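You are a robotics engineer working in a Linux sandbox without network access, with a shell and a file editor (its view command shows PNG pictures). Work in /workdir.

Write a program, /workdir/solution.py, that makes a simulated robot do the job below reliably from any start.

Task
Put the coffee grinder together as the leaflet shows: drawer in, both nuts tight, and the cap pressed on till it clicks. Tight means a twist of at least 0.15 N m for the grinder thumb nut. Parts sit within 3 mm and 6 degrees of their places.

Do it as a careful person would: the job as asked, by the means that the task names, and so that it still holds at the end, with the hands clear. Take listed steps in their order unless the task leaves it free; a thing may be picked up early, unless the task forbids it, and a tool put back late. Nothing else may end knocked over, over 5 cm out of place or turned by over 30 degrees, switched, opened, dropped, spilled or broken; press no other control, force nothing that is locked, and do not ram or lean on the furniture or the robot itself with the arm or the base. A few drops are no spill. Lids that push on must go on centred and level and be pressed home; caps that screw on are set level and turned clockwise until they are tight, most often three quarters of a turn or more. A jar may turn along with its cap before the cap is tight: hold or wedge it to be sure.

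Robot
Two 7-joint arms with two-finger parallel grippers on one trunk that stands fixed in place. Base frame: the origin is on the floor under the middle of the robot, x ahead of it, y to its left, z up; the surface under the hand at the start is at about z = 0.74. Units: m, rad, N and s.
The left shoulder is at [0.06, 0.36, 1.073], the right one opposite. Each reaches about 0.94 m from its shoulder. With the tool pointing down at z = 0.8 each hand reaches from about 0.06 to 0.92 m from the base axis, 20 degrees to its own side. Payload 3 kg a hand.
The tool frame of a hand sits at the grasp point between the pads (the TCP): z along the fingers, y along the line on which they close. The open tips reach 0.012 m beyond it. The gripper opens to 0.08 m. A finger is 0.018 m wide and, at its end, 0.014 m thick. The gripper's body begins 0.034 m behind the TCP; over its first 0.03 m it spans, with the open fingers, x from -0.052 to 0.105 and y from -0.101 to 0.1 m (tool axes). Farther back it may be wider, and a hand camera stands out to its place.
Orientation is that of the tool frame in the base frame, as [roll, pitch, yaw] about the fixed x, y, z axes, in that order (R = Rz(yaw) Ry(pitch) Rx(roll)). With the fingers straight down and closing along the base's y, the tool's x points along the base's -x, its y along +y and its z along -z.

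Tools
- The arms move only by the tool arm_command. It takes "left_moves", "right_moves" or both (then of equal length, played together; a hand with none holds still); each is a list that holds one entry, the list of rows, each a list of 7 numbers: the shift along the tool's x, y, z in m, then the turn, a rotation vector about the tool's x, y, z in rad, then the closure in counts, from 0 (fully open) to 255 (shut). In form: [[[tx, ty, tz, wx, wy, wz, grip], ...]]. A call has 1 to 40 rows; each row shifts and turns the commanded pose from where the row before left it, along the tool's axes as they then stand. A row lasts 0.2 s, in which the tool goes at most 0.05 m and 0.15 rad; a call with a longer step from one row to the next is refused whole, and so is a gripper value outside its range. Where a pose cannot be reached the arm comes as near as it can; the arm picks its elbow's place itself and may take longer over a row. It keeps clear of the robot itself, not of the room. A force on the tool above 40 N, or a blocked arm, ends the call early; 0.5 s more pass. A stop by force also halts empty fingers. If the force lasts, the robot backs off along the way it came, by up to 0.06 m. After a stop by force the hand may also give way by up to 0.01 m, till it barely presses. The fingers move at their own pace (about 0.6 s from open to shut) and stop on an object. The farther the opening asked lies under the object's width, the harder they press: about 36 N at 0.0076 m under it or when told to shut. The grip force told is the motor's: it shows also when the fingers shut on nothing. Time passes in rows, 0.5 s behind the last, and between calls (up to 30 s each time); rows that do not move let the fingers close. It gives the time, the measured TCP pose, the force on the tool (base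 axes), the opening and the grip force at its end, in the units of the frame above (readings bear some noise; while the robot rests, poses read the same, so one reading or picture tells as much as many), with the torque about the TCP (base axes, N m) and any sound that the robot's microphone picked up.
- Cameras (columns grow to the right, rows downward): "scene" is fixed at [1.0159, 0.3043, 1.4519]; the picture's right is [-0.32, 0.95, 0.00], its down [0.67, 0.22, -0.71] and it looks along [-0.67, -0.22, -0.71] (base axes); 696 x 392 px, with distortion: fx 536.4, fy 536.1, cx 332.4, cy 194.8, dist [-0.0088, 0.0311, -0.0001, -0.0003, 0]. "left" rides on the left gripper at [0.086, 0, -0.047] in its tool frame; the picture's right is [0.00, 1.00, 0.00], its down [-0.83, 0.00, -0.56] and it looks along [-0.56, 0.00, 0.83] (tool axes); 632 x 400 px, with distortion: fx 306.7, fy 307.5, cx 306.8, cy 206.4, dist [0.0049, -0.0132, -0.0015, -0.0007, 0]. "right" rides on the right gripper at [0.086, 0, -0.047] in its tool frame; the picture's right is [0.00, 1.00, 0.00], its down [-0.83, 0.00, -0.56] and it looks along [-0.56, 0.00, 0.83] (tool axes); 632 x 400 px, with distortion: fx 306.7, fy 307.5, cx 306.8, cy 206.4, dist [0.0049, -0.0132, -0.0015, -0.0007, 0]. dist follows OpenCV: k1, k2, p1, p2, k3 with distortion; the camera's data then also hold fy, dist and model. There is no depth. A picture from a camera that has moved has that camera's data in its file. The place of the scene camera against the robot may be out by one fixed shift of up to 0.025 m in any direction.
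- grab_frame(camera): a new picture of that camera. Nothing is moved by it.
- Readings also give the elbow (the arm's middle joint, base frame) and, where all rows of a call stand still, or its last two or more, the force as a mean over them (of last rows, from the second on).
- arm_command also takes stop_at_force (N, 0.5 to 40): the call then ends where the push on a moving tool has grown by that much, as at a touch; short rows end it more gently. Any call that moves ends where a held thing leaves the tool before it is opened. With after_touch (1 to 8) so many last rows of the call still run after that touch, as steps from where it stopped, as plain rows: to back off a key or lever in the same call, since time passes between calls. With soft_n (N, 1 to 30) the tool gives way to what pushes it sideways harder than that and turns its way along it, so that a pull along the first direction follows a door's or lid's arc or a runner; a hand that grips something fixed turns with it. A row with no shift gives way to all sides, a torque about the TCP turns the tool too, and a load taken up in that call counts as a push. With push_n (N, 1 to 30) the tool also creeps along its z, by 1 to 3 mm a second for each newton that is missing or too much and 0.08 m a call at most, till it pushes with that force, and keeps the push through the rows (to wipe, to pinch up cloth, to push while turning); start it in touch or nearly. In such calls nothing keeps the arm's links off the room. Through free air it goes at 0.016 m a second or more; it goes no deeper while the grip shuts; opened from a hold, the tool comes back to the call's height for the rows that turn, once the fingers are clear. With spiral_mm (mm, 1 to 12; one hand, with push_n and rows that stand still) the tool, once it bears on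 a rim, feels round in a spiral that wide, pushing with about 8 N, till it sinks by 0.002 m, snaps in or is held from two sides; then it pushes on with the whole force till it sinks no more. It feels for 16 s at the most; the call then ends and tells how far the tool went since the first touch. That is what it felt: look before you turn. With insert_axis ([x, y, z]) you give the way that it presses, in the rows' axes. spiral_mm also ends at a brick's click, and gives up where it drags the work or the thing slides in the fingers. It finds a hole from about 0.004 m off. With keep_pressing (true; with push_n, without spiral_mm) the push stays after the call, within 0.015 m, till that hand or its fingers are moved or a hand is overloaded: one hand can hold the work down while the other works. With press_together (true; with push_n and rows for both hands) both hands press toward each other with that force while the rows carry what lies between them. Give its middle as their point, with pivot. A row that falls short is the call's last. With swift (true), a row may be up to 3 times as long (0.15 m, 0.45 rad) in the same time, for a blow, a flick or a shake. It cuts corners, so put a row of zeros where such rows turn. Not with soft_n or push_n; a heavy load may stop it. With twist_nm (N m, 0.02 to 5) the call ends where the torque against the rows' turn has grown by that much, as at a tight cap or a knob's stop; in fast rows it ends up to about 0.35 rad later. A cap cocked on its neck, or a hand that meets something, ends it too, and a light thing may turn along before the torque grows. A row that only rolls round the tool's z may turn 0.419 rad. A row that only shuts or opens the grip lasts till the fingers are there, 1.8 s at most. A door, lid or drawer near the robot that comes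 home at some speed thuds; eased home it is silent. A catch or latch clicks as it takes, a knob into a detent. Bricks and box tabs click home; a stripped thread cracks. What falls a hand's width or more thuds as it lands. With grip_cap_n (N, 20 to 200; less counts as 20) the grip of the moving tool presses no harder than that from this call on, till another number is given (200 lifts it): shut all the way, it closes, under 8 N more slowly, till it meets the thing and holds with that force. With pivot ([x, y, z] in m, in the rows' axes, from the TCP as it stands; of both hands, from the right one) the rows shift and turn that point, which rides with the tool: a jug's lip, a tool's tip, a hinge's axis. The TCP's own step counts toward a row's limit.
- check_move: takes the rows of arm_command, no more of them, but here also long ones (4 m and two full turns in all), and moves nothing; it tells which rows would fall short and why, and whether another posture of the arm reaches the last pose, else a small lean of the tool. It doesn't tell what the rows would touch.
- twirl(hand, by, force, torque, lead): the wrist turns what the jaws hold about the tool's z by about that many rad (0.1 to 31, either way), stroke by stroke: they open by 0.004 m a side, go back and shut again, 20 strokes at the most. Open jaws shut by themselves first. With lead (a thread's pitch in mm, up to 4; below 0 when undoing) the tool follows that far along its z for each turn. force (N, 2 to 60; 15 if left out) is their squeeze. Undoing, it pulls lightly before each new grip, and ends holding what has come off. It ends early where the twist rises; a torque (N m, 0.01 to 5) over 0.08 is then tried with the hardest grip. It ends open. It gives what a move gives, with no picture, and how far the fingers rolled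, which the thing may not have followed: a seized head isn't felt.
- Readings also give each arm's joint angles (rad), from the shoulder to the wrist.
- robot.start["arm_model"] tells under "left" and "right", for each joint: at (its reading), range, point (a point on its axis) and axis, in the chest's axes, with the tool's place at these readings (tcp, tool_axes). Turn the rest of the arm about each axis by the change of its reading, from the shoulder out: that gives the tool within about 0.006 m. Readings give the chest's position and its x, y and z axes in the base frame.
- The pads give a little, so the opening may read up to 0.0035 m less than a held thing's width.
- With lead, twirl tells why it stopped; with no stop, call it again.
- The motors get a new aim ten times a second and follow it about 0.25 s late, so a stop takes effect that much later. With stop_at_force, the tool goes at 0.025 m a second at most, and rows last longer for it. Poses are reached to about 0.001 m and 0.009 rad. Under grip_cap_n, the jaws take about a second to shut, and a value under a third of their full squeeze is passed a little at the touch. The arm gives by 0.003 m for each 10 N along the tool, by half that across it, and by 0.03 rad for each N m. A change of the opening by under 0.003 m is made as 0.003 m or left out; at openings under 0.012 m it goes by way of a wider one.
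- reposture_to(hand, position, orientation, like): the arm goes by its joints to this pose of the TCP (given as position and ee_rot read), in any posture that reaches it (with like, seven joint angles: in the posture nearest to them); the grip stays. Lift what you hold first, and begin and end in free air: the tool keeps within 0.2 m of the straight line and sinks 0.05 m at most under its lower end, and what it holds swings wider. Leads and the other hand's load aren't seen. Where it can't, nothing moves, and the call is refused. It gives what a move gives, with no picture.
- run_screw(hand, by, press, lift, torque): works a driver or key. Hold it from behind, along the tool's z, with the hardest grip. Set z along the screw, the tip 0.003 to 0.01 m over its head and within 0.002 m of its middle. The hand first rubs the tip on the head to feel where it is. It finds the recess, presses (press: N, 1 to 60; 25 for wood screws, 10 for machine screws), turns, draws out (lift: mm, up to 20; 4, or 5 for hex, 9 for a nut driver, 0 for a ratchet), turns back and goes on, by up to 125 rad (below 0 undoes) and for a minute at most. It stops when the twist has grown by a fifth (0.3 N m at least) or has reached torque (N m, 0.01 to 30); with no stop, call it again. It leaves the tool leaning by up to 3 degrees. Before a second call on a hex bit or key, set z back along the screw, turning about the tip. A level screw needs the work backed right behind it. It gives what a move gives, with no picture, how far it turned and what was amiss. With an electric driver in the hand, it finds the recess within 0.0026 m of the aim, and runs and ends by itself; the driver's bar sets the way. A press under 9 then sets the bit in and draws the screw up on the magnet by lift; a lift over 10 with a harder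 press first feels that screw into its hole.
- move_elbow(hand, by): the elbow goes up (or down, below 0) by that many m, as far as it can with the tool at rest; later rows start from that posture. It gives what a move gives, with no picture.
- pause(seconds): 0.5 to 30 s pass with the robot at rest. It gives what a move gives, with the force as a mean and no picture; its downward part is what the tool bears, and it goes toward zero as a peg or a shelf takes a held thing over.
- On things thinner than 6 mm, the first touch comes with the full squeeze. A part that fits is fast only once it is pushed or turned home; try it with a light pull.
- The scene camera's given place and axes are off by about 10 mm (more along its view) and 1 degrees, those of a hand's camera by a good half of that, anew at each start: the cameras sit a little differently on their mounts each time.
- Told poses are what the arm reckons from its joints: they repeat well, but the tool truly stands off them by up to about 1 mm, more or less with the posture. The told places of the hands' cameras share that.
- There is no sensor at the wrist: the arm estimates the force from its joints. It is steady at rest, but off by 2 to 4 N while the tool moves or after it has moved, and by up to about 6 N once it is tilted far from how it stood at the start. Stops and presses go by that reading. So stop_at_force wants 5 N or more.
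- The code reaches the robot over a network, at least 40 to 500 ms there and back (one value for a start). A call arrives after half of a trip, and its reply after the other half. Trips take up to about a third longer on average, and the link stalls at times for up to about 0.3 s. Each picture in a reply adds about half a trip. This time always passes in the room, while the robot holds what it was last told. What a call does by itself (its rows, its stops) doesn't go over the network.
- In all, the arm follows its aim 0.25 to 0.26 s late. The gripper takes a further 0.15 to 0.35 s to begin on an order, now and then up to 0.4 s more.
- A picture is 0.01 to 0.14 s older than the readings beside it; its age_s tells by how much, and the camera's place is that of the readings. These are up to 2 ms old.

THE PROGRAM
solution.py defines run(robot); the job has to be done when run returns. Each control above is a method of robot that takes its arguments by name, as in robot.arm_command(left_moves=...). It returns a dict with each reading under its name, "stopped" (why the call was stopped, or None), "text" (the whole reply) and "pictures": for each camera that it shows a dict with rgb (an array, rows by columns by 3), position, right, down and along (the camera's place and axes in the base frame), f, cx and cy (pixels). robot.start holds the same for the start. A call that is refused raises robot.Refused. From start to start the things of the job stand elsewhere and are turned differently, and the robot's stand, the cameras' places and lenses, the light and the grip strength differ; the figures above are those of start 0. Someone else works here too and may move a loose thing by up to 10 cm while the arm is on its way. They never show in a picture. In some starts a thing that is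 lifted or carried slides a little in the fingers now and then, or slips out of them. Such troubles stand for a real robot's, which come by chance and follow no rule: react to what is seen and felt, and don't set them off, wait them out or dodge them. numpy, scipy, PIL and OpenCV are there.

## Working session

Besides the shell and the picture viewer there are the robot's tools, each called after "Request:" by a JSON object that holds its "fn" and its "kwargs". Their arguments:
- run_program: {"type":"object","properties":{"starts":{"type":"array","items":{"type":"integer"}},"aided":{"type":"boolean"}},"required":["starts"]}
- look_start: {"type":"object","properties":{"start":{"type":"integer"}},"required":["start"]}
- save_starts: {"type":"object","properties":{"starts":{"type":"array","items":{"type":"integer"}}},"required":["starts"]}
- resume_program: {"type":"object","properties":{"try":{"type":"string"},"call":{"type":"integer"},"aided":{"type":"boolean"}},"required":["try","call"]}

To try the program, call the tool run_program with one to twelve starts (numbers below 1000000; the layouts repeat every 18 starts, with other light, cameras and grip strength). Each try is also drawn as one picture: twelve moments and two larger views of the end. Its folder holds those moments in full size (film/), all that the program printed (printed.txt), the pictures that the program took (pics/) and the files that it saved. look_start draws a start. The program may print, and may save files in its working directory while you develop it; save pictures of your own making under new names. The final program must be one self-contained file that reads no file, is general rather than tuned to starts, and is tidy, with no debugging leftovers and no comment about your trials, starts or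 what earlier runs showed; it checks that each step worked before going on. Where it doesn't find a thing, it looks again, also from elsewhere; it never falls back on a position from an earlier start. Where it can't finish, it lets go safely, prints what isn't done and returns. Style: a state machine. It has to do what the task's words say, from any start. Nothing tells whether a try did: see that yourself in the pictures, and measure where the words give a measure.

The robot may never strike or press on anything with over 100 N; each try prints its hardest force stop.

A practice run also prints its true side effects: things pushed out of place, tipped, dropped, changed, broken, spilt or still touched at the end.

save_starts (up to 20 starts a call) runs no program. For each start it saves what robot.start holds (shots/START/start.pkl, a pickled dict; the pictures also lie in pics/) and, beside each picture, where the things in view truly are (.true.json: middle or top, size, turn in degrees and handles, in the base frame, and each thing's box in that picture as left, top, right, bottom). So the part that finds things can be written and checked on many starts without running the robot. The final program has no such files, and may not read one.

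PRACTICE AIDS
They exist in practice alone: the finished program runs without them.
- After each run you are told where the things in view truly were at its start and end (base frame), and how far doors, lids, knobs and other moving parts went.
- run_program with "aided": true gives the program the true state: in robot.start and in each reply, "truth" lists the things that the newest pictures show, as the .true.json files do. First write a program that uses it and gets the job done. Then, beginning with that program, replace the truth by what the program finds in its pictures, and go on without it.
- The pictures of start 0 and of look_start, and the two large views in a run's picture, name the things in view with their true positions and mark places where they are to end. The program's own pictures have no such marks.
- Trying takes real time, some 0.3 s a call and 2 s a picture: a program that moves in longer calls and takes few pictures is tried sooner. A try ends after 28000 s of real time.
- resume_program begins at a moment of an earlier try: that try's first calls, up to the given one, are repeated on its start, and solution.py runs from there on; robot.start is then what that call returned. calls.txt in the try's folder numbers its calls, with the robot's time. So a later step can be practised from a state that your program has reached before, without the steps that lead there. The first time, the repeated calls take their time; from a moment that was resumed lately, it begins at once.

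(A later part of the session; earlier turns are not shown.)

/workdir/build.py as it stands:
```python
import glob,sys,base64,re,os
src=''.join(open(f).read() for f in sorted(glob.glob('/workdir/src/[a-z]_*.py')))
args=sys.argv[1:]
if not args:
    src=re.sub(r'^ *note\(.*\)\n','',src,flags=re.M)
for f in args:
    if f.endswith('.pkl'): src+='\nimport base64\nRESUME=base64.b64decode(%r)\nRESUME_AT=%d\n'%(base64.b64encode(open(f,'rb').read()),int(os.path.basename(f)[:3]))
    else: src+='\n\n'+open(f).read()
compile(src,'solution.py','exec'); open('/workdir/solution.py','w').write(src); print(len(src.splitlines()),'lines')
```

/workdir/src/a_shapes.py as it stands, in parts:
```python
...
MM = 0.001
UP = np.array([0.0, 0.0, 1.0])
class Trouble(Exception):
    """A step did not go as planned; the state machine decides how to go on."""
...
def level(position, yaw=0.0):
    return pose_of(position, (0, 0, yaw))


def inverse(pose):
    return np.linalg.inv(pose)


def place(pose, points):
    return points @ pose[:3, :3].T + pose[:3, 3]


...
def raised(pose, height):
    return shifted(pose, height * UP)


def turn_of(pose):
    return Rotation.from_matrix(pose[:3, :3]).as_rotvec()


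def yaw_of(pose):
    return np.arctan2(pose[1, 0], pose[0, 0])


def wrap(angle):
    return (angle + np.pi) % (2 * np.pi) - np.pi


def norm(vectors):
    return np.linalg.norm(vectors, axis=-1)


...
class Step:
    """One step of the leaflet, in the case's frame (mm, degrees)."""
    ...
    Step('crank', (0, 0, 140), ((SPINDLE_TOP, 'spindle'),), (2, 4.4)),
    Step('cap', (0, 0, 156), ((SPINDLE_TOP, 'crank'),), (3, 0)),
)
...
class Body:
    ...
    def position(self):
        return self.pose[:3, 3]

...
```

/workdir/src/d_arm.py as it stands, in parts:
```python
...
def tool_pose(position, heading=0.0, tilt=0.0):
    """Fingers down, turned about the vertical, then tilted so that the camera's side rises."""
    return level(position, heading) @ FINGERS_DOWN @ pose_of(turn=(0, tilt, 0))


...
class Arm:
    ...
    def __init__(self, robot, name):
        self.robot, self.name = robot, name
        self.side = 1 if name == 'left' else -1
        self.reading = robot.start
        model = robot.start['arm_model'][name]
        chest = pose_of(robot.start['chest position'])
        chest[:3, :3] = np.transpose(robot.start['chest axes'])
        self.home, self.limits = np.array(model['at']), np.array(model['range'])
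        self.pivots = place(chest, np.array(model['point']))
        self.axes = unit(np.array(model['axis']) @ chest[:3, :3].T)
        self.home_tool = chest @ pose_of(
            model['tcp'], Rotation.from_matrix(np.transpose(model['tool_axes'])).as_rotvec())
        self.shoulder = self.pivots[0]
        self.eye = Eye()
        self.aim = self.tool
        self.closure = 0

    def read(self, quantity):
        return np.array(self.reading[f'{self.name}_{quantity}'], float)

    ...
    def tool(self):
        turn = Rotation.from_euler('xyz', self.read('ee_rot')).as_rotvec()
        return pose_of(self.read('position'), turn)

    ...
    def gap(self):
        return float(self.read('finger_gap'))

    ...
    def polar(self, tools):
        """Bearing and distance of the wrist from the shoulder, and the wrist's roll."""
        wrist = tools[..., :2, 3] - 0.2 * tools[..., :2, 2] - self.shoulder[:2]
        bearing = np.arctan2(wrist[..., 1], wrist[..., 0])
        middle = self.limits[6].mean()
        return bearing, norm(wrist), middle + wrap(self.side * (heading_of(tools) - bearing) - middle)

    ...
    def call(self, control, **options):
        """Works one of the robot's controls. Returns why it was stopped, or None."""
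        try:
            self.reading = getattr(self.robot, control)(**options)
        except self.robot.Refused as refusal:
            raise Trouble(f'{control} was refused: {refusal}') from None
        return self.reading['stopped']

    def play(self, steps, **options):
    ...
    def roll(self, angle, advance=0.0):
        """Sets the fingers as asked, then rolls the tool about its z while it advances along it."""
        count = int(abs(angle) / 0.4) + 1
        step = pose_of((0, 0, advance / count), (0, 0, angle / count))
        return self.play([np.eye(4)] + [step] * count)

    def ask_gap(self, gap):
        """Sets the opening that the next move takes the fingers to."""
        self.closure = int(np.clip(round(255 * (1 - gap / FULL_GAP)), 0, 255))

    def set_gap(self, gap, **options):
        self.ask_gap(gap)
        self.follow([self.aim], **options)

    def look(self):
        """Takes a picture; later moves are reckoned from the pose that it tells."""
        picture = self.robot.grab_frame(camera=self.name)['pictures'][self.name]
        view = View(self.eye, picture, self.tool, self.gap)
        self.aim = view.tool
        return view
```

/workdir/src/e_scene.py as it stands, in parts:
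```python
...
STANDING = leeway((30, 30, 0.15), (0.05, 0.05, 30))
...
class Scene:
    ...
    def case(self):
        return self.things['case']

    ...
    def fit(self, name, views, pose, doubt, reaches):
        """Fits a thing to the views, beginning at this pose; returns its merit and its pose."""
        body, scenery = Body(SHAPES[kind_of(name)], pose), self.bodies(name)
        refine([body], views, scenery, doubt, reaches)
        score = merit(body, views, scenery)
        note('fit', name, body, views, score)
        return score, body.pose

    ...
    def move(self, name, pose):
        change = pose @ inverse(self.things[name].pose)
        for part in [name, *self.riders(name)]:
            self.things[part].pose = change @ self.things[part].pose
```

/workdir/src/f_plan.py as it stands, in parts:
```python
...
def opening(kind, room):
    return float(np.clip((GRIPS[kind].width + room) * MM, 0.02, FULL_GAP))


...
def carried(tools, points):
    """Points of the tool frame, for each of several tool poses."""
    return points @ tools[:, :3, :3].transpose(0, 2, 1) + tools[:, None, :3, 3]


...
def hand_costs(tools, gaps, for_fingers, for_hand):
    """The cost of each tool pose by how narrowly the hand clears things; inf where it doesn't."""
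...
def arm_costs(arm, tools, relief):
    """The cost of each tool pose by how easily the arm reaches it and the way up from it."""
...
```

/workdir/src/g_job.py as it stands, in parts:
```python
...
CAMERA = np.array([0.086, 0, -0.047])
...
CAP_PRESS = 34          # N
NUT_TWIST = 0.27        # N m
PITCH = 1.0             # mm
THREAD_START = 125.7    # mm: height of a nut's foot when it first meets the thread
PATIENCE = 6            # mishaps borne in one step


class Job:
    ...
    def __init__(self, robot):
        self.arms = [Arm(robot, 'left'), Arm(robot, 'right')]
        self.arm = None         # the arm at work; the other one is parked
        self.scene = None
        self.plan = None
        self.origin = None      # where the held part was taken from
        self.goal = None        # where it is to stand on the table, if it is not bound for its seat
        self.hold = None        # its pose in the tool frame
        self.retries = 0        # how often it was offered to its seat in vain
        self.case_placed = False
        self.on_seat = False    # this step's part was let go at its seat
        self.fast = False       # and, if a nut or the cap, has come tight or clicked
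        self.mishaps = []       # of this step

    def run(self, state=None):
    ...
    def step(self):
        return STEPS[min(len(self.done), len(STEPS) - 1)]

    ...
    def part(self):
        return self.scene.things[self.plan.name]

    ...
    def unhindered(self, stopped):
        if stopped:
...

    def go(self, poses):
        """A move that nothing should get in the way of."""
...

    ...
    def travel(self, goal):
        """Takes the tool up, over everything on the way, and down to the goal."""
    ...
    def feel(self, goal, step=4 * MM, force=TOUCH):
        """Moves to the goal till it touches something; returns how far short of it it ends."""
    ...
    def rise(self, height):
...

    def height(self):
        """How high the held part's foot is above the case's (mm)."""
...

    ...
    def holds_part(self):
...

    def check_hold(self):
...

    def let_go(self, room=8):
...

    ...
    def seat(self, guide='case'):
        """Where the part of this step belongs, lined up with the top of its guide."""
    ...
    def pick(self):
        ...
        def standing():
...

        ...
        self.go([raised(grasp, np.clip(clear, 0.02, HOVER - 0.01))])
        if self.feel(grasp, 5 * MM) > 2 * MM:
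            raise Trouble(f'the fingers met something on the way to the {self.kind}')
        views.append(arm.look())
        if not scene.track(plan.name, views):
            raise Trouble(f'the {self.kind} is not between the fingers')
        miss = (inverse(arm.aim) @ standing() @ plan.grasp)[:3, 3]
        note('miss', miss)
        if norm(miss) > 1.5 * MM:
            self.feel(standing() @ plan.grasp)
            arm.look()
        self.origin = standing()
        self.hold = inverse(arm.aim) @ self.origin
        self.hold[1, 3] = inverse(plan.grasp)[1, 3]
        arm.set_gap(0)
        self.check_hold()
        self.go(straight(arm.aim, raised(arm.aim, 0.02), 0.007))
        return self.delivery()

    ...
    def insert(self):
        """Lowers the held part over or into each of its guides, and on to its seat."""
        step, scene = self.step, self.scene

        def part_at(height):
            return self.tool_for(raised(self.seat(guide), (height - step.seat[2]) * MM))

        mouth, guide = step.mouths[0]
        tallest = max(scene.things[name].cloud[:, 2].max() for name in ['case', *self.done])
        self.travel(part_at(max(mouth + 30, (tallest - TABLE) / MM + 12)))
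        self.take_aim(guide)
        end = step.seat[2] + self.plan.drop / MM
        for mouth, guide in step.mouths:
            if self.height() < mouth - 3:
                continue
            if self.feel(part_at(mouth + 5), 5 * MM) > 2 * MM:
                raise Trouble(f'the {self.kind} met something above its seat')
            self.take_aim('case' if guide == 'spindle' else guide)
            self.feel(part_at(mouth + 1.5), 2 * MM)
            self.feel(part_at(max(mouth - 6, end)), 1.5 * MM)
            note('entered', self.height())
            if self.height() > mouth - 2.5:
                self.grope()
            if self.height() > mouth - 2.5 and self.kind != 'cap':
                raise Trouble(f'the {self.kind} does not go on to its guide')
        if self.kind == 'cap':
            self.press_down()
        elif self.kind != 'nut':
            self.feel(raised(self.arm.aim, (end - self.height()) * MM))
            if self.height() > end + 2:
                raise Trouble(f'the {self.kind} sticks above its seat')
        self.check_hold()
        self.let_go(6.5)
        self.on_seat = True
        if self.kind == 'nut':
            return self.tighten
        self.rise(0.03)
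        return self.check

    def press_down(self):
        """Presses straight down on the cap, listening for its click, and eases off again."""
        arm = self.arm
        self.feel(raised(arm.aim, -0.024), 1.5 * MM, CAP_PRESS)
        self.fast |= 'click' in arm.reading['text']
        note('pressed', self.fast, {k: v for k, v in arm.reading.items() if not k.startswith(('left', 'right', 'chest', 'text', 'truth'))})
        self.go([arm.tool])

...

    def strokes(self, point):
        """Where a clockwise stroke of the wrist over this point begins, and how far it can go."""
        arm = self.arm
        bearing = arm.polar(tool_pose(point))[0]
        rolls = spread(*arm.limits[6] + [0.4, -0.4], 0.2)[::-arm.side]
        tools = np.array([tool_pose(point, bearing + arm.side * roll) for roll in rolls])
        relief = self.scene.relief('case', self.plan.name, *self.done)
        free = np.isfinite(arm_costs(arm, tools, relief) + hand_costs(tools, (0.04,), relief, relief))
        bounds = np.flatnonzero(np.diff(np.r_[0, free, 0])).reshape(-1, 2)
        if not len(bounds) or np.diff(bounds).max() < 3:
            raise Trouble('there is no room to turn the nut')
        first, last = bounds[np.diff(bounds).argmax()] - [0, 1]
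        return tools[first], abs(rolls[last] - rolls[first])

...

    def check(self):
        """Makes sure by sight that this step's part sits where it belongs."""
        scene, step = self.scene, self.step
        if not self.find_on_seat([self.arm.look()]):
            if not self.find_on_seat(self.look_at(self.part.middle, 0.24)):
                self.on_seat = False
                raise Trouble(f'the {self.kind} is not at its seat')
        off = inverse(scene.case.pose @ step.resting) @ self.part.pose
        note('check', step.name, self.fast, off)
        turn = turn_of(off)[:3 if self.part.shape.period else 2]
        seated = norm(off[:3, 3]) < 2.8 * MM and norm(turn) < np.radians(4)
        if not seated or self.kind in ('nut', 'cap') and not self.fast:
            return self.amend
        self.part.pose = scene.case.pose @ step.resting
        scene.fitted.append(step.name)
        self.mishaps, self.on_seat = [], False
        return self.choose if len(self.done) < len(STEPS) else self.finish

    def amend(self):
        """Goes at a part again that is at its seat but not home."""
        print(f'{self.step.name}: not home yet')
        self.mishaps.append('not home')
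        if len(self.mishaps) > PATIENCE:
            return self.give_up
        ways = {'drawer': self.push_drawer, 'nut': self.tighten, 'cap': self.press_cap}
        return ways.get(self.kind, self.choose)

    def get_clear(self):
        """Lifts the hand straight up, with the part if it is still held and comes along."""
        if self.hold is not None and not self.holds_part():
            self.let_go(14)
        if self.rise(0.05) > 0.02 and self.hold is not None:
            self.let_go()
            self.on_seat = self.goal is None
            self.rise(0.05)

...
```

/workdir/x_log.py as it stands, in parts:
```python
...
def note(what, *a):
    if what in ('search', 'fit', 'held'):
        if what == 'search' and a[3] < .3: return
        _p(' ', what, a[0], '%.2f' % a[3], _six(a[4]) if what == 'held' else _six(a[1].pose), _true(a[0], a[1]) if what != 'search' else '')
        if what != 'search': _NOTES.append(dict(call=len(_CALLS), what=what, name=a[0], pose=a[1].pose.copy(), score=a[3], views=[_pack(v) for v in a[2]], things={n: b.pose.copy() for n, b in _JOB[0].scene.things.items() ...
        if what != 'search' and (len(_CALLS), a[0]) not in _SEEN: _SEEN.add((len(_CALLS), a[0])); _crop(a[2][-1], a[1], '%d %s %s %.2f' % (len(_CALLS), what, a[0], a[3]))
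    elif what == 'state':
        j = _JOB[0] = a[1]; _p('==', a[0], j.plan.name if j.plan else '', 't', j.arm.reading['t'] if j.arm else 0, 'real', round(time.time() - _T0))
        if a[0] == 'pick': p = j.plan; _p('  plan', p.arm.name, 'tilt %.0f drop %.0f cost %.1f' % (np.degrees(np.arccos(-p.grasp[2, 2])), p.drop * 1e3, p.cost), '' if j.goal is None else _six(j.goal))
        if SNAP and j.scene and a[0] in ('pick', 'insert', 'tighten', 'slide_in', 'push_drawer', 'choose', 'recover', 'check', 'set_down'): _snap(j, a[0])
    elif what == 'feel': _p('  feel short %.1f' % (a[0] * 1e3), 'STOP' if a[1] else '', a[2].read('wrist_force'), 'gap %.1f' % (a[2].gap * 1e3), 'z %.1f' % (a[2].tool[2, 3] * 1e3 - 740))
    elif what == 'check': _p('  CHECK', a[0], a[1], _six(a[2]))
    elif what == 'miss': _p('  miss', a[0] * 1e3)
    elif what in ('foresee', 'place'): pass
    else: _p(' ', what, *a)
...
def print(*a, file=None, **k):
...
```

```bash
cd /workdir && ls runs; cat lg; grep -v "^.* fit\|held" runs/016_start0/log.txt | cut -c1-260 | tail -60
```

```text
002_start1
003_start0
004_start0
006_start0
007_start0
008_start36
008_start37
008_start38
008_start39
008_start40
008_start41
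008_start42
008_start43
008_start44
008_start45
008_start46
008_start47
009_start48
010_start0
010_start4
011_start0
012_start0
013_start0
014_start0
015_start0
016_start0
#!/bin/bash
# compact log: one line per (call, name) for fits
python3 - "$@" <<'P'
import sys,re
L=open(f'/workdir/runs/{sys.argv[1]}/log.txt').read().splitlines(); lo=int(sys.argv[2]) if len(sys.argv)>2 else 0; hi=int(sys.argv[3]) if len(sys.argv)>3 else 10**6; out=[];last=None
for l in L:
    m=re.match(r'(\d+) ',l); c=int(m.group(1)) if m else lo
    if not lo<=c<=hi or ' search ' in l: continue
    l=re.sub(r' +',' ',l).replace('[ ','[').replace(' ]',']').replace('-0. ','0 ').replace('0. ','0 ').replace('true-mine ','')
    m=re.match(r'(\d+) fit (\D+\d?) (\d\.\d\d)',l)
    if m and last and last[0]==m.group(1,2):
        if float(m.group(3))>last[1]: out[-1]=l; last=(last[0],float(m.group(3)))
        continue
    last=(m.group(1,2),float(m.group(3))) if m else None; out.append(l)
print('\n'.join(x[:210] for x in out))
P
158 back t 308.6  [555.2 -41.7 881. ] F [-0.6  2.6 -0.1] M [-16.  -5.  -5.] gap 29.3 grip 0.1 head 57 NUT 162.0 0.872 CASE -180.0 [0.506, -0.044] 
160 light 1 t 313.1  [555.5 -41.3 880.4] F [-0.7  2.5 -1.1] M [-20.  -1.  14.] gap 22.8 grip 18.0 head 135 NUT -120.0 0.871 CASE -180.0 [0.505, -0.044] 
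163 back t 318.2  [555.1 -42.2 879.8] F [-1.   1.9 -1. ] M [ -7. -10. -15.] gap 29.8 grip 0.1 head 57 NUT -120.0 0.871 CASE -180.0 [0.505, -0.044] 
165 light 2 t 323.3  [555.2 -41.3 879.1] F [-0.1  2.  -1.1] M [-24.  -5.   1.] gap 23.4 grip 17.0 head 135 NUT -41.0 0.871 CASE -180.0 [0.505, -0.043] 
168 back t 328.9  [555.5 -41.4 879.2] F [-1.3  3.4 -0.5] M [-35.  -4.  -7.] gap 29.4 grip 0.1 head 57 NUT -41.0 0.871 CASE -180.0 [0.505, -0.043] 
170 light 3 t 333.9  [555.3 -41.2 878.5] F [-2.3  1.5 -1.4] M [-17. -15.   1.] gap 23.2 grip 17.1 head 135 NUT 36.0 0.87 CASE 180.0 [0.505, -0.043] 
173 back t 339.6  [555.4 -41.3 879. ] F [-1.7  2.4 -2.5] M [-19. -12.  -6.] gap 29.2 grip 0.2 head 57 NUT 36.0 0.87 CASE 180.0 [0.505, -0.043] 
175 light 4 t 345.2  [555.2 -41.  878.2] F [-2.7  2.2 -1.2] M [-31.  -3.   6.] gap 22.8 grip 21.2 head 135 NUT 118.0 0.869 CASE 180.0 [0.505, -0.043] 
178 back t 350.8  [555.5 -41.6 877. ] F [-0.7  1.6 -2.1] M [-2.  4.  8.] gap 29.8 grip 0.0 head 57 NUT 118.0 0.869 CASE 180.0 [0.505, -0.043] 
180 light 5 t 355.9  [556.1 -41.9 876.3] F [-1.7  0.3 -3.1] M [  1. -20.  -5.] gap 23.4 grip 17.1 head 135 NUT -163.0 0.868 CASE 180.0 [0.506, -0.044] 
183 back t 361.8  [555.8 -40.9 877.1] F [-1.3  1.1 -2.6] M [  1. -17.   2.] gap 29.4 grip 0.2 head 57 NUT -163.0 0.868 CASE 180.0 [0.506, -0.044] 
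185 hard 30.1 t 363.9  [556.  -41.1 877.1] F [ 0.2  0.  -2.3] M [-5.  4. 11.] gap 22.7 grip 36.3 head 23 NUT 162.0 0.868 CASE 180.0 [0.506, -0.044] 
187 hard 30.7 t 365.7  [556.1 -41.3 877. ] F [-0.9  3.1 -0.4] M [-19. -19.  -6.] gap 22.7 grip 35.6 head -12 NUT 127.0 0.868 CASE 180.0 [0.506, -0.044] 
189 hard 31.3 t 367.6  [555.9 -41.4 876.7] F [-1.   1.5 -0.2] M [-5.  4. -5.] gap 22.7 grip 36.2 head -46 NUT 93.0 0.868 CASE 180.0 [0.506, -0.044] 
191 hard 31.9 t 369.4  [555.7 -41.5 876.6] F [-0.8  2.2 -1.4] M [-11.   4. -11.] gap 22.7 grip 35.8 head -80 NUT 59.0 0.868 CASE 180.0 [0.506, -0.044] 
193 hard 32.5 t 371.2  [555.4 -41.5 876.5] F [-1.3  1.7 -0.5] M [-11.   1.   7.] gap 22.6 grip 35.8 head -115 NUT 24.0 0.868 CASE 180.0 [0.506, -0.044] 
195 hard 33.1 t 373.0  [555.2 -41.4 876.5] F [-1.6  1.3 -1.1] M [ -6.  -5. -10.] gap 22.6 grip 36.4 head -149 NUT -11.0 0.868 CASE 180.0 [0.506, -0.044] 
197 hard 33.7 t 375.5  [555.1 -41.2 876.4] F [-0.7  1.8 -1.5] M [-35.  -9.  11.] gap 22.6 grip 35.6 head 177 NUT -45.0 0.868 CASE 180.0 [0.506, -0.044] 
199 hard 34.3 t 377.2  [555.2 -40.9 876.3] F [-2.6 -1.  -4.8] M [ 11.  -4. -14.] gap 22.6 grip 36.1 head 142 NUT -80.0 0.867 CASE 180.0 [0.506, -0.043] 
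202 back t 382.9  [556.1 -41.5 877.1] F [-1.7  2.7 -1. ] M [-12.  -5.   8.] gap 29.6 grip 0.2 head 57 NUT -80.0 0.867 CASE 180.0 [0.506, -0.043] 
204 hard 34.9 t 385.1  [555.9 -41.  875.9] F [-1.2  1.8 -1.6] M [ -2.  -2. -18.] gap 22.6 grip 36.2 head 23 NUT -114.0 0.867 CASE 180.0 [0.506, -0.044] 
206 hard 35.5 t 387.6  [555.9 -40.9 875.8] F [-0.2  2.4 -0.1] M [-13.   7.  -6.] gap 22.6 grip 36.0 head -12 NUT -148.0 0.867 CASE 180.0 [0.506, -0.044] 
208 hard 36.1 t 389.4  [556.3 -41.4 875.7] F [-0.2  1.7 -5.1] M [-11.  -4. -22.] gap 22.6 grip 36.3 head -46 NUT 178.0 0.867 CASE 179.0 [0.506, -0.044] 
210 hard 36.7 t 391.1  [556.1 -41.3 875.8] F [ 0.2  1.  -5.5] M [-6. 11. -4.] gap 22.6 grip 35.9 head -81 NUT 143.0 0.867 CASE 179.0 [0.506, -0.044] 
212 hard 37.3 t 392.9  [556.2 -41.4 875.7] F [ 0.2  2.5 -5.9] M [-32.  18.   6.] gap 22.6 grip 36.4 head -115 NUT 109.0 0.867 CASE 179.0 [0.506, -0.044] 
214 hard 37.9 t 394.7  [555.7 -42.3 875.4] F [-0.4 -0.9 -6.3] M [-9. 22. 17.] gap 22.6 grip 36.2 head -149 NUT 76.0 0.867 CASE 179.0 [0.506, -0.044] 
216 hard 38.5 t 396.5  [555.5 -41.8 875.2] F [-1.   2.5 -4. ] M [ -6. -15.   7.] gap 22.6 grip 36.2 head 176 NUT 43.0 0.867 CASE 149.0 [0.511, -0.019] 
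218 hard 38.7 t 398.2  [555.2 -41.8 875.6] F [-2.9  2.6 -5.4] M [-22.  -8.  24.] gap 22.6 grip 35.9 head 168 NUT 36.0 0.867 CASE 142.0 [0.514, -0.013] 
220 hard 38.8 t 400.0  [555.5 -41.9 875.6] F [-2.8  1.2 -4.2] M [-21.   2.  27.] gap 22.6 grip 36.6 head 160 NUT 27.0 0.867 CASE 135.0 [0.518, -0.008] 
222 hard 39.0 t 401.8  [555.7 -41.7 875.6] F [-3.5  1.8 -5.3] M [-17.  -9.  27.] gap 22.6 grip 36.3 head 151 NUT 19.0 0.867 CASE 127.0 [0.524, -0.003] 
225 back t 407.7  [555.2 -40.7 875.3] F [-1.1  1.4 -1.7] M [-19.  -7.   4.] gap 29.6 grip 0.1 head 57 NUT 19.0 0.867 CASE 127.0 [0.524, -0.003] 
227 hard 39.1 t 409.9  [555.4 -40.9 875.3] F [-2.7  1.9  0.4] M [-5. -5. 22.] gap 23.2 grip 36.4 head 48 NUT 19.0 0.867 CASE 127.0 [0.524, -0.003] 
229 hard 39.3 t 411.6  [555.4 -41.  875.3] F [-1.1  2.  -1.4] M [-16. -10.  -4.] gap 22.8 grip 36.0 head 40 NUT 18.0 0.867 CASE 127.0 [0.524, -0.003] 
231 hard 39.4 t 413.4  [555.5 -41.1 875.3] F [-2.3  2.4 -0.8] M [ -6. -15.  13.] gap 22.6 grip 35.9 head 31 NUT 18.0 0.867 CASE 127.0 [0.524, -0.003] 
233 hard 39.6 t 415.2  [556.  -40.8 875.3] F [ 0.9  1.5 -1.1] M [-2. -5. 47.] gap 22.8 grip 35.5 head 23 NUT 14.0 0.867 CASE 127.0 [0.524, -0.003] 
235 hard 39.7 t 417.0  [555.6 -41.2 875.3] F [-0.1  0.9 -2.3] M [-15. -14.  13.] gap 23.2 grip 34.9 head 14 NUT 14.0 0.867 CASE 126.0 [0.523, -0.003] 
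237 hard 39.9 t 418.8  [555.3 -41.6 875.3] F [-3.   0.2 -1.8] M [-13.   6.   6.] gap 22.8 grip 35.6 head 5 NUT 13.0 0.867 CASE 126.0 [0.523, -0.003] 
239 hard 40.0 t 420.5  [555.7 -41.8 875.3] F [-0.1  2.8 -2. ] M [-25.  14.  30.] gap 22.6 grip 36.0 head -3 NUT 13.0 0.867 CASE 126.0 [0.523, -0.003] 
241 hard 40.2 t 422.4  [555.5 -41.8 875.3] F [-1.2  1.5 -1.2] M [19.  7. 23.] gap 23.0 grip 36.1 head -12 NUT 12.0 0.867 CASE 126.0 [0.523, -0.003] 
243 open t 424.6  [555.6 -41.4 875.3] F [-0.3  0.   0.1] M [  2.   5. -14.] gap 30.0 grip 0.0 head 34 NUT 12.0 0.867 CASE 126.0 [0.523, -0.003] 
244     text: stopped in row 5 (left hand): the torque grew by the amount asked; the commanded pose is now the measured one
245 twist t 427.3 stopped in row 5 (left hand): the torque grew by the amount asked; the commanded pose is now the measured one [555.  -41.5 875.2] F [-0.9  2.3 -2.7] M [-21.  -2. -23.] gap 22.6 grip 35.9 head 27 NUT 12.0 0.867 CASE 126.0 [0.523, -0.003] 
247 open t 429.6  [555.7 -41.9 875.1] F [-1.7  2.5 -0.2] M [-33.  -4. -25.] gap 29.6 grip 0.0 head 74 NUT 12.0 0.867 CASE 126.0 [0.523, -0.003] 
248     text: stopped in row 4 (left hand): the torque grew by the amount asked; the commanded pose is now the measured one
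249 twist t 431.6 stopped in row 4 (left hand): the torque grew by the amount asked; the commanded pose is now the measured one [555.1 -41.7 875.2] F [-1.1  2.6  0. ] M [-19.  14. -40.] gap 23.2 grip 36.2 head 71 NUT 13.0 0.867 CASE 126.0 [0.524, -0.004] 
251 open t 435.1  [556.3 -40.2 875.2] F [-0.9  1.  -1.5] M [ -7. -12.  -7.] gap 29.2 grip 0.0 head 117 NUT 13.0 0.867 CASE 126.0 [0.524, -0.004] 
252     text: stopped in row 3 (left hand): the torque grew by the amount asked; the commanded pose is now the measured one
253 twist t 437.0 stopped in row 3 (left hand): the torque grew by the amount asked; the commanded pose is now the measured one [555.9 -40.3 875.2] F [ 0.1  1.8 -2.3] M [-7. 23.  2.] gap 22.6 grip 35.8 head 117 NUT 13.0 0.867 CASE 127.0 [0.525, -0.003] 
255 open t 439.2  [555.3 -40.  875. ] F [-0.7  2.4 -1.5] M [-15.   5.  -9.] gap 29.6 grip 0.1 head 120 NUT 13.0 0.867 CASE 127.0 [0.525, -0.003] 
257 light t 442.3  [556.  -40.8 875. ] F [ 1.3  4.2 -2.5] M [ -3.  11. -10.] gap 23.2 grip 18.8 head 111 NUT 13.0 0.867 CASE 126.0 [0.525, -0.004] 
259 light t 444.9  [555.2 -41.6 875.2] F [-0.7  2.9 -1.3] M [-17.  -9.   4.] gap 23.4 grip 19.3 head 103 NUT 12.0 0.867 CASE 126.0 [0.524, -0.004] 
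261 light t 446.7  [555.4 -41.6 875.6] F [-2.2  5.  -0.6] M [-21.  -7. -15.] gap 23.2 grip 18.4 head 94 NUT 12.0 0.867 CASE 126.0 [0.524, -0.004] 
263 light t 448.5  [555.7 -41.2 875.9] F [-1.1  3.4 -1.9] M [-29.   0.  25.] gap 22.9 grip 17.5 head 86 NUT 12.0 0.867 CASE 126.0 [0.524, -0.004] 
265 light t 451.0  [555.2 -41.6 876.2] F [-1.2  1.3 -0.3] M [-29. -10.   3.] gap 23.3 grip 19.4 head 77 NUT 12.0 0.867 CASE 126.0 [0.524, -0.004] 
267 undo t 453.0  [554.8 -41.5 876.1] F [ 0.4  1.7 -1.7] M [-26.  15. -13.] gap 22.7 grip 34.6 head 82 NUT 12.0 0.867 CASE 126.0 [0.524, -0.004] 
269 undo t 454.6  [554.7 -41.8 876.1] F [-0.4  1.  -2.1] M [-12.  -6. -20.] gap 22.6 grip 33.9 head 88 NUT 12.0 0.867 CASE 126.0 [0.524, -0.004] 
271 undo t 456.2  [554.6 -41.8 876.1] F [-1.6  1.3 -3.2] M [-12. -20. -45.] gap 22.7 grip 33.6 head 93 NUT 15.0 0.867 CASE 126.0 [0.524, -0.004] 
273 undo t 457.8  [554.8 -41.8 876.2] F [-3.1  1.8 -1.3] M [-24.   9. -19.] gap 22.7 grip 33.5 head 99 NUT 21.0 0.867 CASE 126.0 [0.524, -0.004] 
275 undo t 459.4  [555.1 -41.8 876.2] F [-2.  1. -2.] M [ -3. -32.  -2.] gap 22.7 grip 33.9 head 105 NUT 27.0 0.867 CASE 126.0 [0.524, -0.004] 
275 END real 1112
```

```bash
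cd /workdir && grep -n "heard" runs/015_start0/log.txt | cut -c1-250 | head; python3 - <<'P'
import re
p='/workdir/src/g_job.py'; s=open(p).read()
a=s.index("    def strokes(self, point):"); b=s.index("    def check(self):")
s=s[:a]+'''    def wrist_round(self):
        """Tool poses on the seated nut, in clockwise order, through which the wrist can roll."""
        arm, point = self.arm, place(self.seat(), 16 * MM * UP)
        bearing = arm.polar(tool_pose(point))[0]
        rolls = np.arange(*arm.limits[6] + [0.4, -0.4], TWIST_STEP)[::-arm.side]
        tools = np.array([tool_pose(point, bearing + arm.side * roll) for roll in rolls])
        relief = self.scene.relief('case', self.plan.name, *self.done)
        costs = arm_costs(arm, tools, relief) + hand_costs(tools, (0.04,), relief, relief)
        runs = np.flatnonzero(np.diff(np.r_[0, np.isfinite(costs), 0])).reshape(-1, 2)
        if not len(runs) or np.diff(runs).max() < 3:
            raise Trouble('there is no room to turn the nut')
        return tools[slice(*runs[np.diff(runs).argmax()])]

    def regrip(self, tool, gap):
        """Lets go of the nut and rolls back to this pose; the next move takes it at this gap."""
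        arm = self.arm
        arm.ask_gap(opening('nut', 6.5))
        if norm(arm.tool[:3, 3] - tool[:3, 3]) > 6 * MM:
            self.travel(raised(tool, 0.03))
            if self.feel(tool) > 2 * MM:
                raise Trouble('the fingers met something on the way to the nut')
        else:
            self.unhindered(arm.roll(arm.side * (arm.polar(arm.aim)[2] - arm.polar(tool)[2])))
        self.idle_twists.append(arm.read('moment')[2])
        arm.aim = arm.tool
        self.go([tool])
        arm.ask_gap(gap)

    def run_down(self):
        """Spins the nut down its stud in long strokes, with a grip that slips before it does harm."""
        arm, tools = self.arm, self.wrist_round()
        count = int(np.ceil(2 * np.pi * self.slack / PITCH / (TWIST_STEP * (len(tools) - 1))))
        advance = self.slack / count
        for _ in range(count):
            self.regrip(raised(tools[0], self.slack), opening('nut', -1.5))
            self.unhindered(arm.roll(2 * np.pi * advance / PITCH, 0.7 * advance))
            self.check_hold()
            self.slack -= advance
            self.idle_twists.append(arm.read('moment')[2])
            note('stroke', arm.tool[:3, 3] * 1e3, arm.read('wrist_force'), arm.read('moment') * 100, arm.read('grip_force'))
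        return self.tighten

    def case_turned(self):
        """How far the case has gone round clockwise with the nut since it was last seen."""
        scene, stud, views = self.scene, self.seat(), [self.arm.look()]
        fits = []
        for turn in np.arange(4) * TWIST_STEP / 3:
            pose = stud @ level((0, 0, 0), -turn) @ inverse(self.step.pose)
            score, pose = scene.fit('case', views, pose, STANDING, (2.5, 1.5, 0.8))
            fits.append((score - 0.3 * turn, pose))
        score, pose = max(fits, key=lambda fit: fit[0])
        turn = wrap(yaw_of(stud) - yaw_of(pose)) if score > 0.36 else 0
        if turn > np.radians(2):
            scene.move('case', pose)
        return turn

    def tighten(self):
        """Twists the nut with the hardest grip, a little at a time and with the case in view, till
        the wrist feels it bear or it takes the case along."""
        arm, tools = self.arm, self.wrist_round()
        count = min(TWISTS, len(tools) - 1)
        cameras = carried(tools, CAMERA[None])[count // 2:count // 2 - count, 0]
        start = tools[norm(cameras - self.scene.case.position).argmax()]
        twists = []
        while not self.fast and len(twists) < 3 * TWISTS:
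            if len(twists) % count == 0:
                self.regrip(start, 0)
            self.unhindered(arm.roll(TWIST_STEP))
            self.check_hold()
            twists.append(arm.read('moment')[2] - np.mean(self.idle_twists))
            turned = self.case_turned()
            self.fast = turned > np.radians(2) or sum(twists[-TWISTS:]) > TWISTS * TIGHT
            note('twist', round(twists[-1], 2), round(np.degrees(turned), 1), arm.tool[:3, 3] * 1e3, arm.read('wrist_force'), arm.read('grip_force'))
        arm.ask_gap(opening('nut', 14))
        self.go([arm.aim])
        self.rise(0.03)
        return self.check

'''+s[b:]
s=s.replace('''NUT_TWIST = 0.27        # N m
PITCH = 1.0             # mm
THREAD_START = 125.7    # mm: height of a nut's foot when it first meets the thread
''','''TIGHT = 0.15            # N m
PITCH = 1 * MM
THREAD = 5.95 * MM      # a nut runs down this far before it begins to bear
TWIST_STEP = 0.18       # rad
TWISTS = 8              # the wrist's torque is noisy, and is taken as a mean over so many steps
''')
s=s.replace('''        self.mishaps = []       # of this step
''','''        self.slack = 0.0        # how far a nut has yet to run down
        self.idle_twists = []   # what the wrist reads there while nothing resists it
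        self.mishaps = []       # of this step
''')
s=s.replace('''            if self.height() > mouth - 2.5 and self.kind != 'cap':''','''            if self.height() > mouth - 2.5:''')
s=s.replace('''        if self.kind == 'nut':
            return self.tighten
''','''        if self.kind == 'nut':
            self.slack, self.idle_twists = THREAD, []
            return self.run_down
''')
s=s.replace('''        mouth, guide = step.mouths[0]
''','''        mouth, guide = step.mouths[0]
        self.arm.heard = ''
''')
s=s.replace('''        self.fast |= 'click' in arm.reading['text']
        note('pressed', self.fast, {k: v for k, v in arm.reading.items() if not k.startswith(('left', 'right', 'chest', 'text', 'truth'))})
''','''        self.fast = 'snap' in arm.heard or 'click' in arm.heard
        note('pressed', self.fast, arm.heard)
''')
s=s.replace('''        turn = turn_of(off)[:3 if self.part.shape.period else 2]
        seated = norm(off[:3, 3]) < 2.8 * MM and norm(turn) < np.radians(4)
        if not seated or self.kind in ('nut', 'cap') and not self.fast:
            return self.amend
''','''        turn = np.degrees(turn_of(off))
        seated = (norm(off[:3, 3]) < 2.8 * MM and norm(turn[:2]) < 6
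                  and (abs(turn[2]) < 4 or not self.part.shape.period))
        unproven = self.kind in ('nut', 'cap') and not self.fast
        if not seated or unproven and self.mishaps.count(NOT_HOME) < 2:
            return self.amend
        if unproven:
            print(f'{step.name}: it sits at its seat, but gave no sign of being fast')
''')
s=s.replace('''        print(f'{self.step.name}: not home yet')
        self.mishaps.append('not home')
        if len(self.mishaps) > PATIENCE:
            return self.give_up
        ways = {'drawer': self.push_drawer, 'nut': self.tighten, 'cap': self.press_cap}
''','''        print(f'{self.step.name}: {NOT_HOME}')
        self.mishaps.append(NOT_HOME)
        if len(self.mishaps) > PATIENCE:
            return self.give_up
        above = self.part.position[2] - self.seat()[2, 3]
        self.slack, self.fast = np.clip(above - PITCH, max(self.slack, PITCH), THREAD), False
        ways = {'drawer': self.push_drawer, 'nut': self.run_down, 'cap': self.press_cap}
''')
s=s.replace('''PATIENCE = 6            # mishaps borne in one step
''','''PATIENCE = 6            # mishaps borne in one step
NOT_HOME = 'it is not home yet'
''')
s=s.replace('''        if norm(miss) > 1.5 * MM:
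            self.feel(standing() @ plan.grasp)
            arm.look()
        self.origin = standing()
        self.hold = inverse(arm.aim) @ self.origin
        self.hold[1, 3] = inverse(plan.grasp)[1, 3]
        arm.set_gap(0)
        self.check_hold()
''','''        if norm(miss) > 1.5 * MM:
            self.feel(standing() @ plan.grasp)
        arm.set_gap(0)
        self.origin = standing()
        self.hold = inverse(arm.look().tool) @ self.origin
        self.hold[1, 3] = inverse(plan.grasp)[1, 3]
        self.check_hold()
''')
open(p,'w').write(s)
p='/workdir/src/a_shapes.py'; s=open(p).read()
s=s.replace("Step('cap', (0, 0, 156)","Step('cap', (0, 0, 157)"); open(p,'w').write(s)
p='/workdir/src/d_arm.py'; s=open(p).read()
s=s.replace('''        self.closure = 0

''','''        self.closure = 0
        self.heard = ''

''').replace('''        return self.reading['stopped']
''','''        self.heard += str(self.reading.get('heard') or '')
        return self.reading['stopped']
'''); open(p,'w').write(s)
P
sed -i "s/'pick', 'insert', 'tighten',/'pick', 'insert', 'tighten', 'run_down', 'press_cap',/" x_log.py; cat t_plan.py; ls v | head -50
```

```text
184:278     text: heard: snap
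186:278   pressed False {'stopped': "stopped in row 17 (left hand): the force on the tool changed by as much as was asked; the commanded pose now lies on the row's line, as far along as the tool got", 't': 814.1, 'heard': 'snap', 'stopped in row 17 (
from dev import *
import dev,__main__
ims=[]
for s in map(int,sys.argv[2:]):
    sc=pickle.load(open(f'v/scene{s}.pkl','rb'))
    for n,b in sc.things.items(): b.shape=SHAPES[kind_of(n)]
    print('yaw err',[(k,round(np.degrees(wrap(yaw_of(b.pose)-yaw_of(sc.things[k].pose))),1)) for k,b in true_bodies(s) if k in('case','drawer','crank')])
    R=FakeRobot(s); arms=[Arm(R,'left'),Arm(R,'right')]; NOTES.clear(); t=time.time()
    r=plan_case(sc,arms); i=[k for k,x in enumerate(NOTES) if x[0]=='stay'][0]
    f=lambda N:' '.join(f"{x[1][:3]}:"+(f"{x[2].arm.name[0]}{np.degrees(np.arcsin(x[2].grasp[2,0])):.0f},{np.degrees(np.arcsin(x[2].grasp[2,1])):.0f}/{x[2].drop*1e3:.0f}={x[2].cost:.1f}" if x[2] else 'None') for x in N)
    print(s,'stay %.1f'%NOTES[i][1],f(NOTES[:i]),'|',[round(float(x[2]),1) for x in NOTES if x[0]=='place'],round(time.time()-t),flush=True)
    if r:
        NOTES.clear(); foreseen_cost(sc,r[1],arms,np.inf); print('   ->',r[1][:2,3],round(np.degrees(yaw_of(r[1]))),pstr(r[0]),f(NOTES))
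    im=show_scene(sc,[(sc.case.pose,(0,255,0))]+([(r[1],(0,0,255))] if r else [])); cv2.putText(im,str(s),(5,20),0,.7,(255,255,255),2); ims.append(im)
cv2.imwrite(sys.argv[1],hcat(ims))
a.png
b.png
c.png
dr.pkl
o1.txt
o2.txt
p1.png
p2.png
scene0.pkl
scene1.pkl
scene10.pkl
scene11.pkl
scene12.pkl
scene2.pkl
scene3.pkl
scene4.pkl
scene5.pkl
scene6.pkl
scene7.pkl
scene8.pkl
scene9.pkl
scenes0.png
scenes1.png
scenes2.png
```

```bash
cd /workdir && python3 - <<'P'
p='/workdir/src/g_job.py'; s=open(p).read()
s=s.replace('''            self.let_go(14)
        if self.rise(0.05)''','''            self.let_go(14)
        elif self.hold is None and self.on_seat and self.holds_part():
            self.arm.set_gap(opening(self.kind, 8))
        if self.rise(0.05)''')
open(p,'w').write(s)
P
cat dev.py t_scene.py; python3 build.py x_log.py
```

```text
import glob,pickle,time,json,sys
SRC=''.join(open(f).read() for f in sorted(glob.glob('/workdir/src/[a-z]_*.py')))
exec(compile(SRC,'SRC','exec'))
np.set_printoptions(precision=2,suppress=True,linewidth=170)
from lay import truth
from dv import hcat,vcat
def tool_of(r,h): return pose_of(r[h+'_position'],Rotation.from_euler('xyz',r[h+'_ee_rot']).as_rotvec())
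def load_survey(path):
    eyes={'left':Eye(),'right':Eye()}
    return eyes,[View(eyes[l['hand']],l['pic'],tool_of(l['r'],l['hand']),l['r'][l['hand']+'_finger_gap']) for l in pickle.load(open(path,'rb'))]
NAMES={'grinder case':('case',[0,-.002]),'grounds drawer':('drawer',[0,-.027]),'grinding ring':('ring',[0,0]),'grinder spindle':('spindle',[0,0]),'brass hopper':('hopper',[0,0]),'green bridge':('bridge',[0,0]),'black spacer':('spacer',[0,0]),'grinder crank':('crank',[-.0375,0]),'grinder thumb nut':('nut',[0,0]),'red dome cap':('cap',[0,0]),'spindle block':('block',[0,0]),'bridge rest':('rest',[0,0])}
def true_bodies(s):
    o=[]
    for t in truth(s):
        if t['name'] in NAMES:
            k,off=NAMES[t['name']]; o.append((k,Body(SHAPES[k],level([*t['centre'][:2],t['foot_top_z'][0]],np.radians(t['yaw']))@pose_of([*off,0]))))
    return o
def overlay(v,bodies,scenery=(),sc=3,pad=12,maxs=400):
    uv=[]
    for b in bodies:
        P,T=b.shape.edges(place(inverse(b.pose),v.pose[:3,3])); P=place(b.pose,P); uv.append(v.project(P[v.sees(P,list({*bodies,*scenery}))]))
    uv=np.vstack(uv)
    if not len(uv): return np.zeros((10,10,3),np.uint8)
    lo=np.clip(uv.min(0)-pad,0,None).astype(int); hi=np.minimum(uv.max(0)+pad,v.size).astype(int); sc=min(sc,maxs/max(hi-lo))
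    im=cv2.resize(v.rgb[lo[1]:hi[1],lo[0]:hi[0],::-1],None,fx=sc,fy=sc,interpolation=cv2.INTER_CUBIC); im=(255*(im/255.)**0.7).astype(np.uint8)
    for u in (uv-lo+.5)*sc-.5: cv2.circle(im,tuple(np.round(u*16).astype(int)),12,(255,0,255),-1,cv2.LINE_AA,4)
    return im
NOTES=[]
def note(*a): NOTES.append(a)
class FakeRobot:
    def __init__(s,n): s.start=pickle.load(open(f'/workdir/shots/{n}/start.pkl','rb'))
def pstr(p): return f"{p.name:8s} {p.arm.name[0]} tilt {np.degrees(np.arccos(-p.grasp[2,2])):.0f} drop {p.drop*1e3:.0f} cost {p.cost:.1f}" if p else 'None'
def show_scene(sc,poses=()):
    h=sc.relief().heights; h=cv2.dilate(h,disc(.0015)); im=np.dstack([np.clip((h-TABLE)*1500,0,195)+60*(h>TABLE+.001)]*3).astype(np.uint8); im[...,0]|=(sc.table*90).astype(np.uint8)
    for p,col in poses:
        for pts in ([[-.064,-.06,0],[.064,-.06,0],[.064,.064,0],[-.064,.064,0]],[[-.033,-.06,0],[.033,-.06,0],[.033,-.175,0],[-.033,-.175,0]]):
            i,j=Relief.cells(place(p,np.array(pts))); cv2.polylines(im,[np.c_[j,i].astype(np.int32)],True,col,2)
    return cv2.resize(im[::-1,::-1][:620,80:660],None,fx=.65,fy=.65,interpolation=cv2.INTER_AREA)

def unpack(d):
    v=View.__new__(View); vars(v).update({k:x for k,x in d.items() if k not in('png','correction','white','gap')}); v.eye=Eye(d['correction'],d['white']); v.rgb=cv2.imdecode(d['png'],-1)
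    v.image=cv2.GaussianBlur(v.rgb.astype(np.float32),(0,0),0.6); v.features=None; v.foreground=[Body(Shape(finger_boxes(d['gap'],1.5),0),v.tool)]; return v
def load_notes(run):
    N=pickle.load(open(f'/workdir/runs/{run}/notes.pkl','rb')); cache={}
    for n in N:
        n['views']=[cache.get(id(d)) or cache.setdefault(id(d),unpack(d)) for d in n['views']]; n['body']=Body(SHAPES[kind_of(n['name'])],n['pose']); n['others']=[Body(SHAPES[kind_of(k)],p) for k,p in n['things'].items() if k!=n['name']]
    return N
from dev import *
import os
for f in sys.argv[1:]:
    s=int(f.split('start')[1]); t=time.time(); NOTES.clear(); eyes,V=load_survey(f+'/log.pkl'); sc=Scene(V); B=true_bodies(s)
    o=[]
    for n in THINGS:
        if n not in sc.things: o.append(n+' MISSING'); continue
        e=min(norm(b.position-sc.things[n].position) for k,b in B if k==kind_of(n))*1e3; ms=[x[4] for x in NOTES if x[1]==n]
        o.append(f"{n[:3]} {e:.0f}/{max(ms):.2f}"+(f"({sorted(ms)[-2]:.2f})" if len(ms)>1 else ''))
    print(s,*o,round(time.time()-t),flush=True); pickle.dump(sc,open(f'v/scene{s%18}.pkl','wb'))
2103 lines
```

Request:
{"fn": "run_program", "kwargs": {"starts": [49,50,51], "aided": true}}

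```text
start 49: the program ran to its end; ended at 603 s after 296 calls; force stops 0; side effects: none; picture: runs/017_start49/film.png
truly, at the start (base frame, m): grinder case middle [0.556, -0.099, 0.805], turned 173.0 degrees; grounds drawer middle [0.61, 0.071, 0.758], turned -68.0 degrees; grinding ring middle [0.717, 0.07, 0.752], turned 105.0 degrees; grinder spindle middle [0.717, -0.153, 0.798], turned 179.0 degrees; brass hopper middle [0.747, -0.034, 0.758], turned 84.0 degrees; green bridge middle [0.365, -0.115, 0.756], turned -158.0 degrees; black spacer middle [0.32, -0.188, 0.75], turned 51.0 degrees; grinder crank middle [0.385, 0.074, 0.759], turned -153.0 degrees; grinder thumb nut middle [0.373, -0.02, 0.747], turned 143.0 degrees; grinder thumb nut middle [0.437, -0.009, 0.747], turned -100.0 degrees; red dome cap middle [0.489, 0.075, 0.748], turned 87.0 degrees; grinder leaflet middle [0.593, -0.296, 0.873], turned -180.0 degrees; bridge rest middle [0.365, -0.115, 0.746], turned -158.0 degrees; box leaflet middle [0.63, -0.506, 0.873], turned 0.0 degrees; spindle block middle [0.717, -0.153, 0.75], turned 179.0 degrees
truly, at the end (base frame, m): grinder case middle [0.555, -0.1, 0.805], turned 172.0 degrees; grounds drawer middle [0.559, -0.071, 0.768], turned 172.0 degrees; grinding ring middle [0.556, -0.099, 0.812], turned 125.0 degrees; grinder spindle middle [0.556, -0.099, 0.852], turned -92.0 degrees; brass hopper middle [0.556, -0.098, 0.83], turned 120.0 degrees; green bridge middle [0.555, -0.099, 0.856], turned 172.0 degrees; black spacer middle [0.556, -0.1, 0.87], turned 43.0 degrees; grinder crank middle [0.517, -0.095, 0.897], turned 172.0 degrees; grinder thumb nut middle [0.506, -0.091, 0.867], turned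 163.0 degrees; grinder thumb nut middle [0.605, -0.106, 0.867], turned -105.0 degrees; red dome cap middle [0.554, -0.1, 0.905], turned 69.0 degrees

start 50: the program ran to its end; ended at 529 s after 166 calls; force stops 0; side effects: none; picture: runs/017_start50/film.png
truly, at the start (base frame, m): grinder case middle [0.499, -0.061, 0.805], turned -178.0 degrees; grounds drawer middle [0.482, 0.178, 0.758], turned 103.0 degrees; grinding ring middle [0.349, 0.027, 0.752], turned -98.0 degrees; grinder spindle middle [0.609, -0.073, 0.798], turned -179.0 degrees; brass hopper middle [0.723, -0.054, 0.758], turned -179.0 degrees; green bridge middle [0.327, -0.061, 0.756], turned 164.0 degrees; black spacer middle [0.638, 0.044, 0.75], turned 1.0 degrees; grinder crank middle [0.264, 0.045, 0.759], turned -93.0 degrees; grinder thumb nut middle [0.521, 0.031, 0.747], turned 2.0 degrees; grinder thumb nut middle [0.371, 0.127, 0.747], turned -164.0 degrees; red dome cap middle [0.595, 0.051, 0.748], turned 31.0 degrees; grinder leaflet middle [0.51, -0.244, 0.873], turned 180.0 degrees; box leaflet middle [0.58, -0.456, 0.873], turned 0.0 degrees; spindle block middle [0.609, -0.073, 0.75], turned -179.0 degrees; bridge rest middle [0.327, -0.061, 0.746], turned 164.0 degrees; enamel clock face middle [0.845, -0.275, 0.754], turned 180.0 degrees
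truly, at the end (base frame, m): grinder case middle [0.721, 0.103, 0.805], turned 121.0 degrees; grounds drawer middle [0.783, 0.141, 0.767], turned 122.0 degrees; grinding ring middle [0.349, 0.027, 0.752], turned -98.0 degrees; grinder spindle middle [0.609, -0.073, 0.798], turned -179.0 degrees; brass hopper middle [0.723, -0.054, 0.758], turned -179.0 degrees; green bridge middle [0.327, -0.061, 0.756], turned 164.0 degrees; black spacer middle [0.638, 0.044, 0.75], turned 1.0 degrees; grinder crank middle [0.264, 0.045, 0.759], turned -93.0 degrees; grinder thumb nut middle [0.521, 0.031, 0.747], turned 2.0 degrees; grinder thumb nut middle [0.371, 0.127, 0.747], turned -164.0 degrees; red dome cap middle [0.595, 0.051, 0.748], turned 31.0 degrees
drawer: the fingers met something before the drawer
drawer: the drawer is not at its seat
drawer: the drawer was not found
drawer: the drawer was not found
drawer: the drawer was not found
drawer: the arm did not get to where it was sent
drawer: the arm did not get to where it was sent
Not done: drawer, ring, spindle, hopper, bridge, nut 1, nut 2, spacer, crank, cap

start 51: the program ran to its end; ended at 761 s after 385 calls; force stops 0; side effects: none; picture: runs/017_start51/film.png
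truly, at the start (base frame, m): grinder case middle [0.562, -0.02, 0.805], turned -177.0 degrees; grounds drawer middle [0.623, 0.109, 0.758], turned 72.0 degrees; grinding ring middle [0.34, 0.124, 0.752], turned -25.0 degrees; grinder spindle middle [0.704, -0.089, 0.798], turned -179.0 degrees; brass hopper middle [0.757, 0.086, 0.758], turned -125.0 degrees; green bridge middle [0.411, -0.06, 0.756], turned -175.0 degrees; black spacer middle [0.299, -0.014, 0.75], turned 143.0 degrees; grinder crank middle [0.436, 0.113, 0.759], turned -118.0 degrees; grinder thumb nut middle [0.348, 0.206, 0.747], turned -59.0 degrees; grinder thumb nut middle [0.38, 0.026, 0.747], turned -102.0 degrees; red dome cap middle [0.707, -0.002, 0.748], turned 81.0 degrees; grinder leaflet middle [0.56, -0.244, 0.873], turned 180.0 degrees; spindle block middle [0.704, -0.089, 0.75], turned -179.0 degrees; box leaflet middle [0.63, -0.456, 0.873], turned 0.0 degrees; bridge rest middle [0.411, -0.06, 0.746], turned -175.0 degrees
truly, at the end (base frame, m): grinder case middle [0.501, 0.034, 0.805], turned 63.0 degrees; grounds drawer middle [0.528, 0.02, 0.768], turned 63.0 degrees; grinding ring middle [0.503, 0.032, 0.812], turned -17.0 degrees; grinder spindle middle [0.503, 0.034, 0.853], turned -110.0 degrees; brass hopper middle [0.503, 0.033, 0.83], turned -121.0 degrees; green bridge middle [0.503, 0.034, 0.856], turned -117.0 degrees; black spacer middle [0.504, 0.035, 0.871], turned 146.0 degrees; grinder crank middle [0.519, 0.07, 0.896], turned 67.0 degrees; grinder thumb nut middle [0.48, -0.011, 0.867], turned -95.0 degrees; grinder thumb nut middle [0.526, 0.077, 0.867], turned -63.0 degrees; red dome cap middle [0.505, 0.037, 0.905], turned 91.0 degrees
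hopper: the fingers met something on the way to the hopper
hopper: the move was stopped: stopped in row 14 (right hand): the arm was blocked (forearm on something outside); the commanded pose is now the measured one
```

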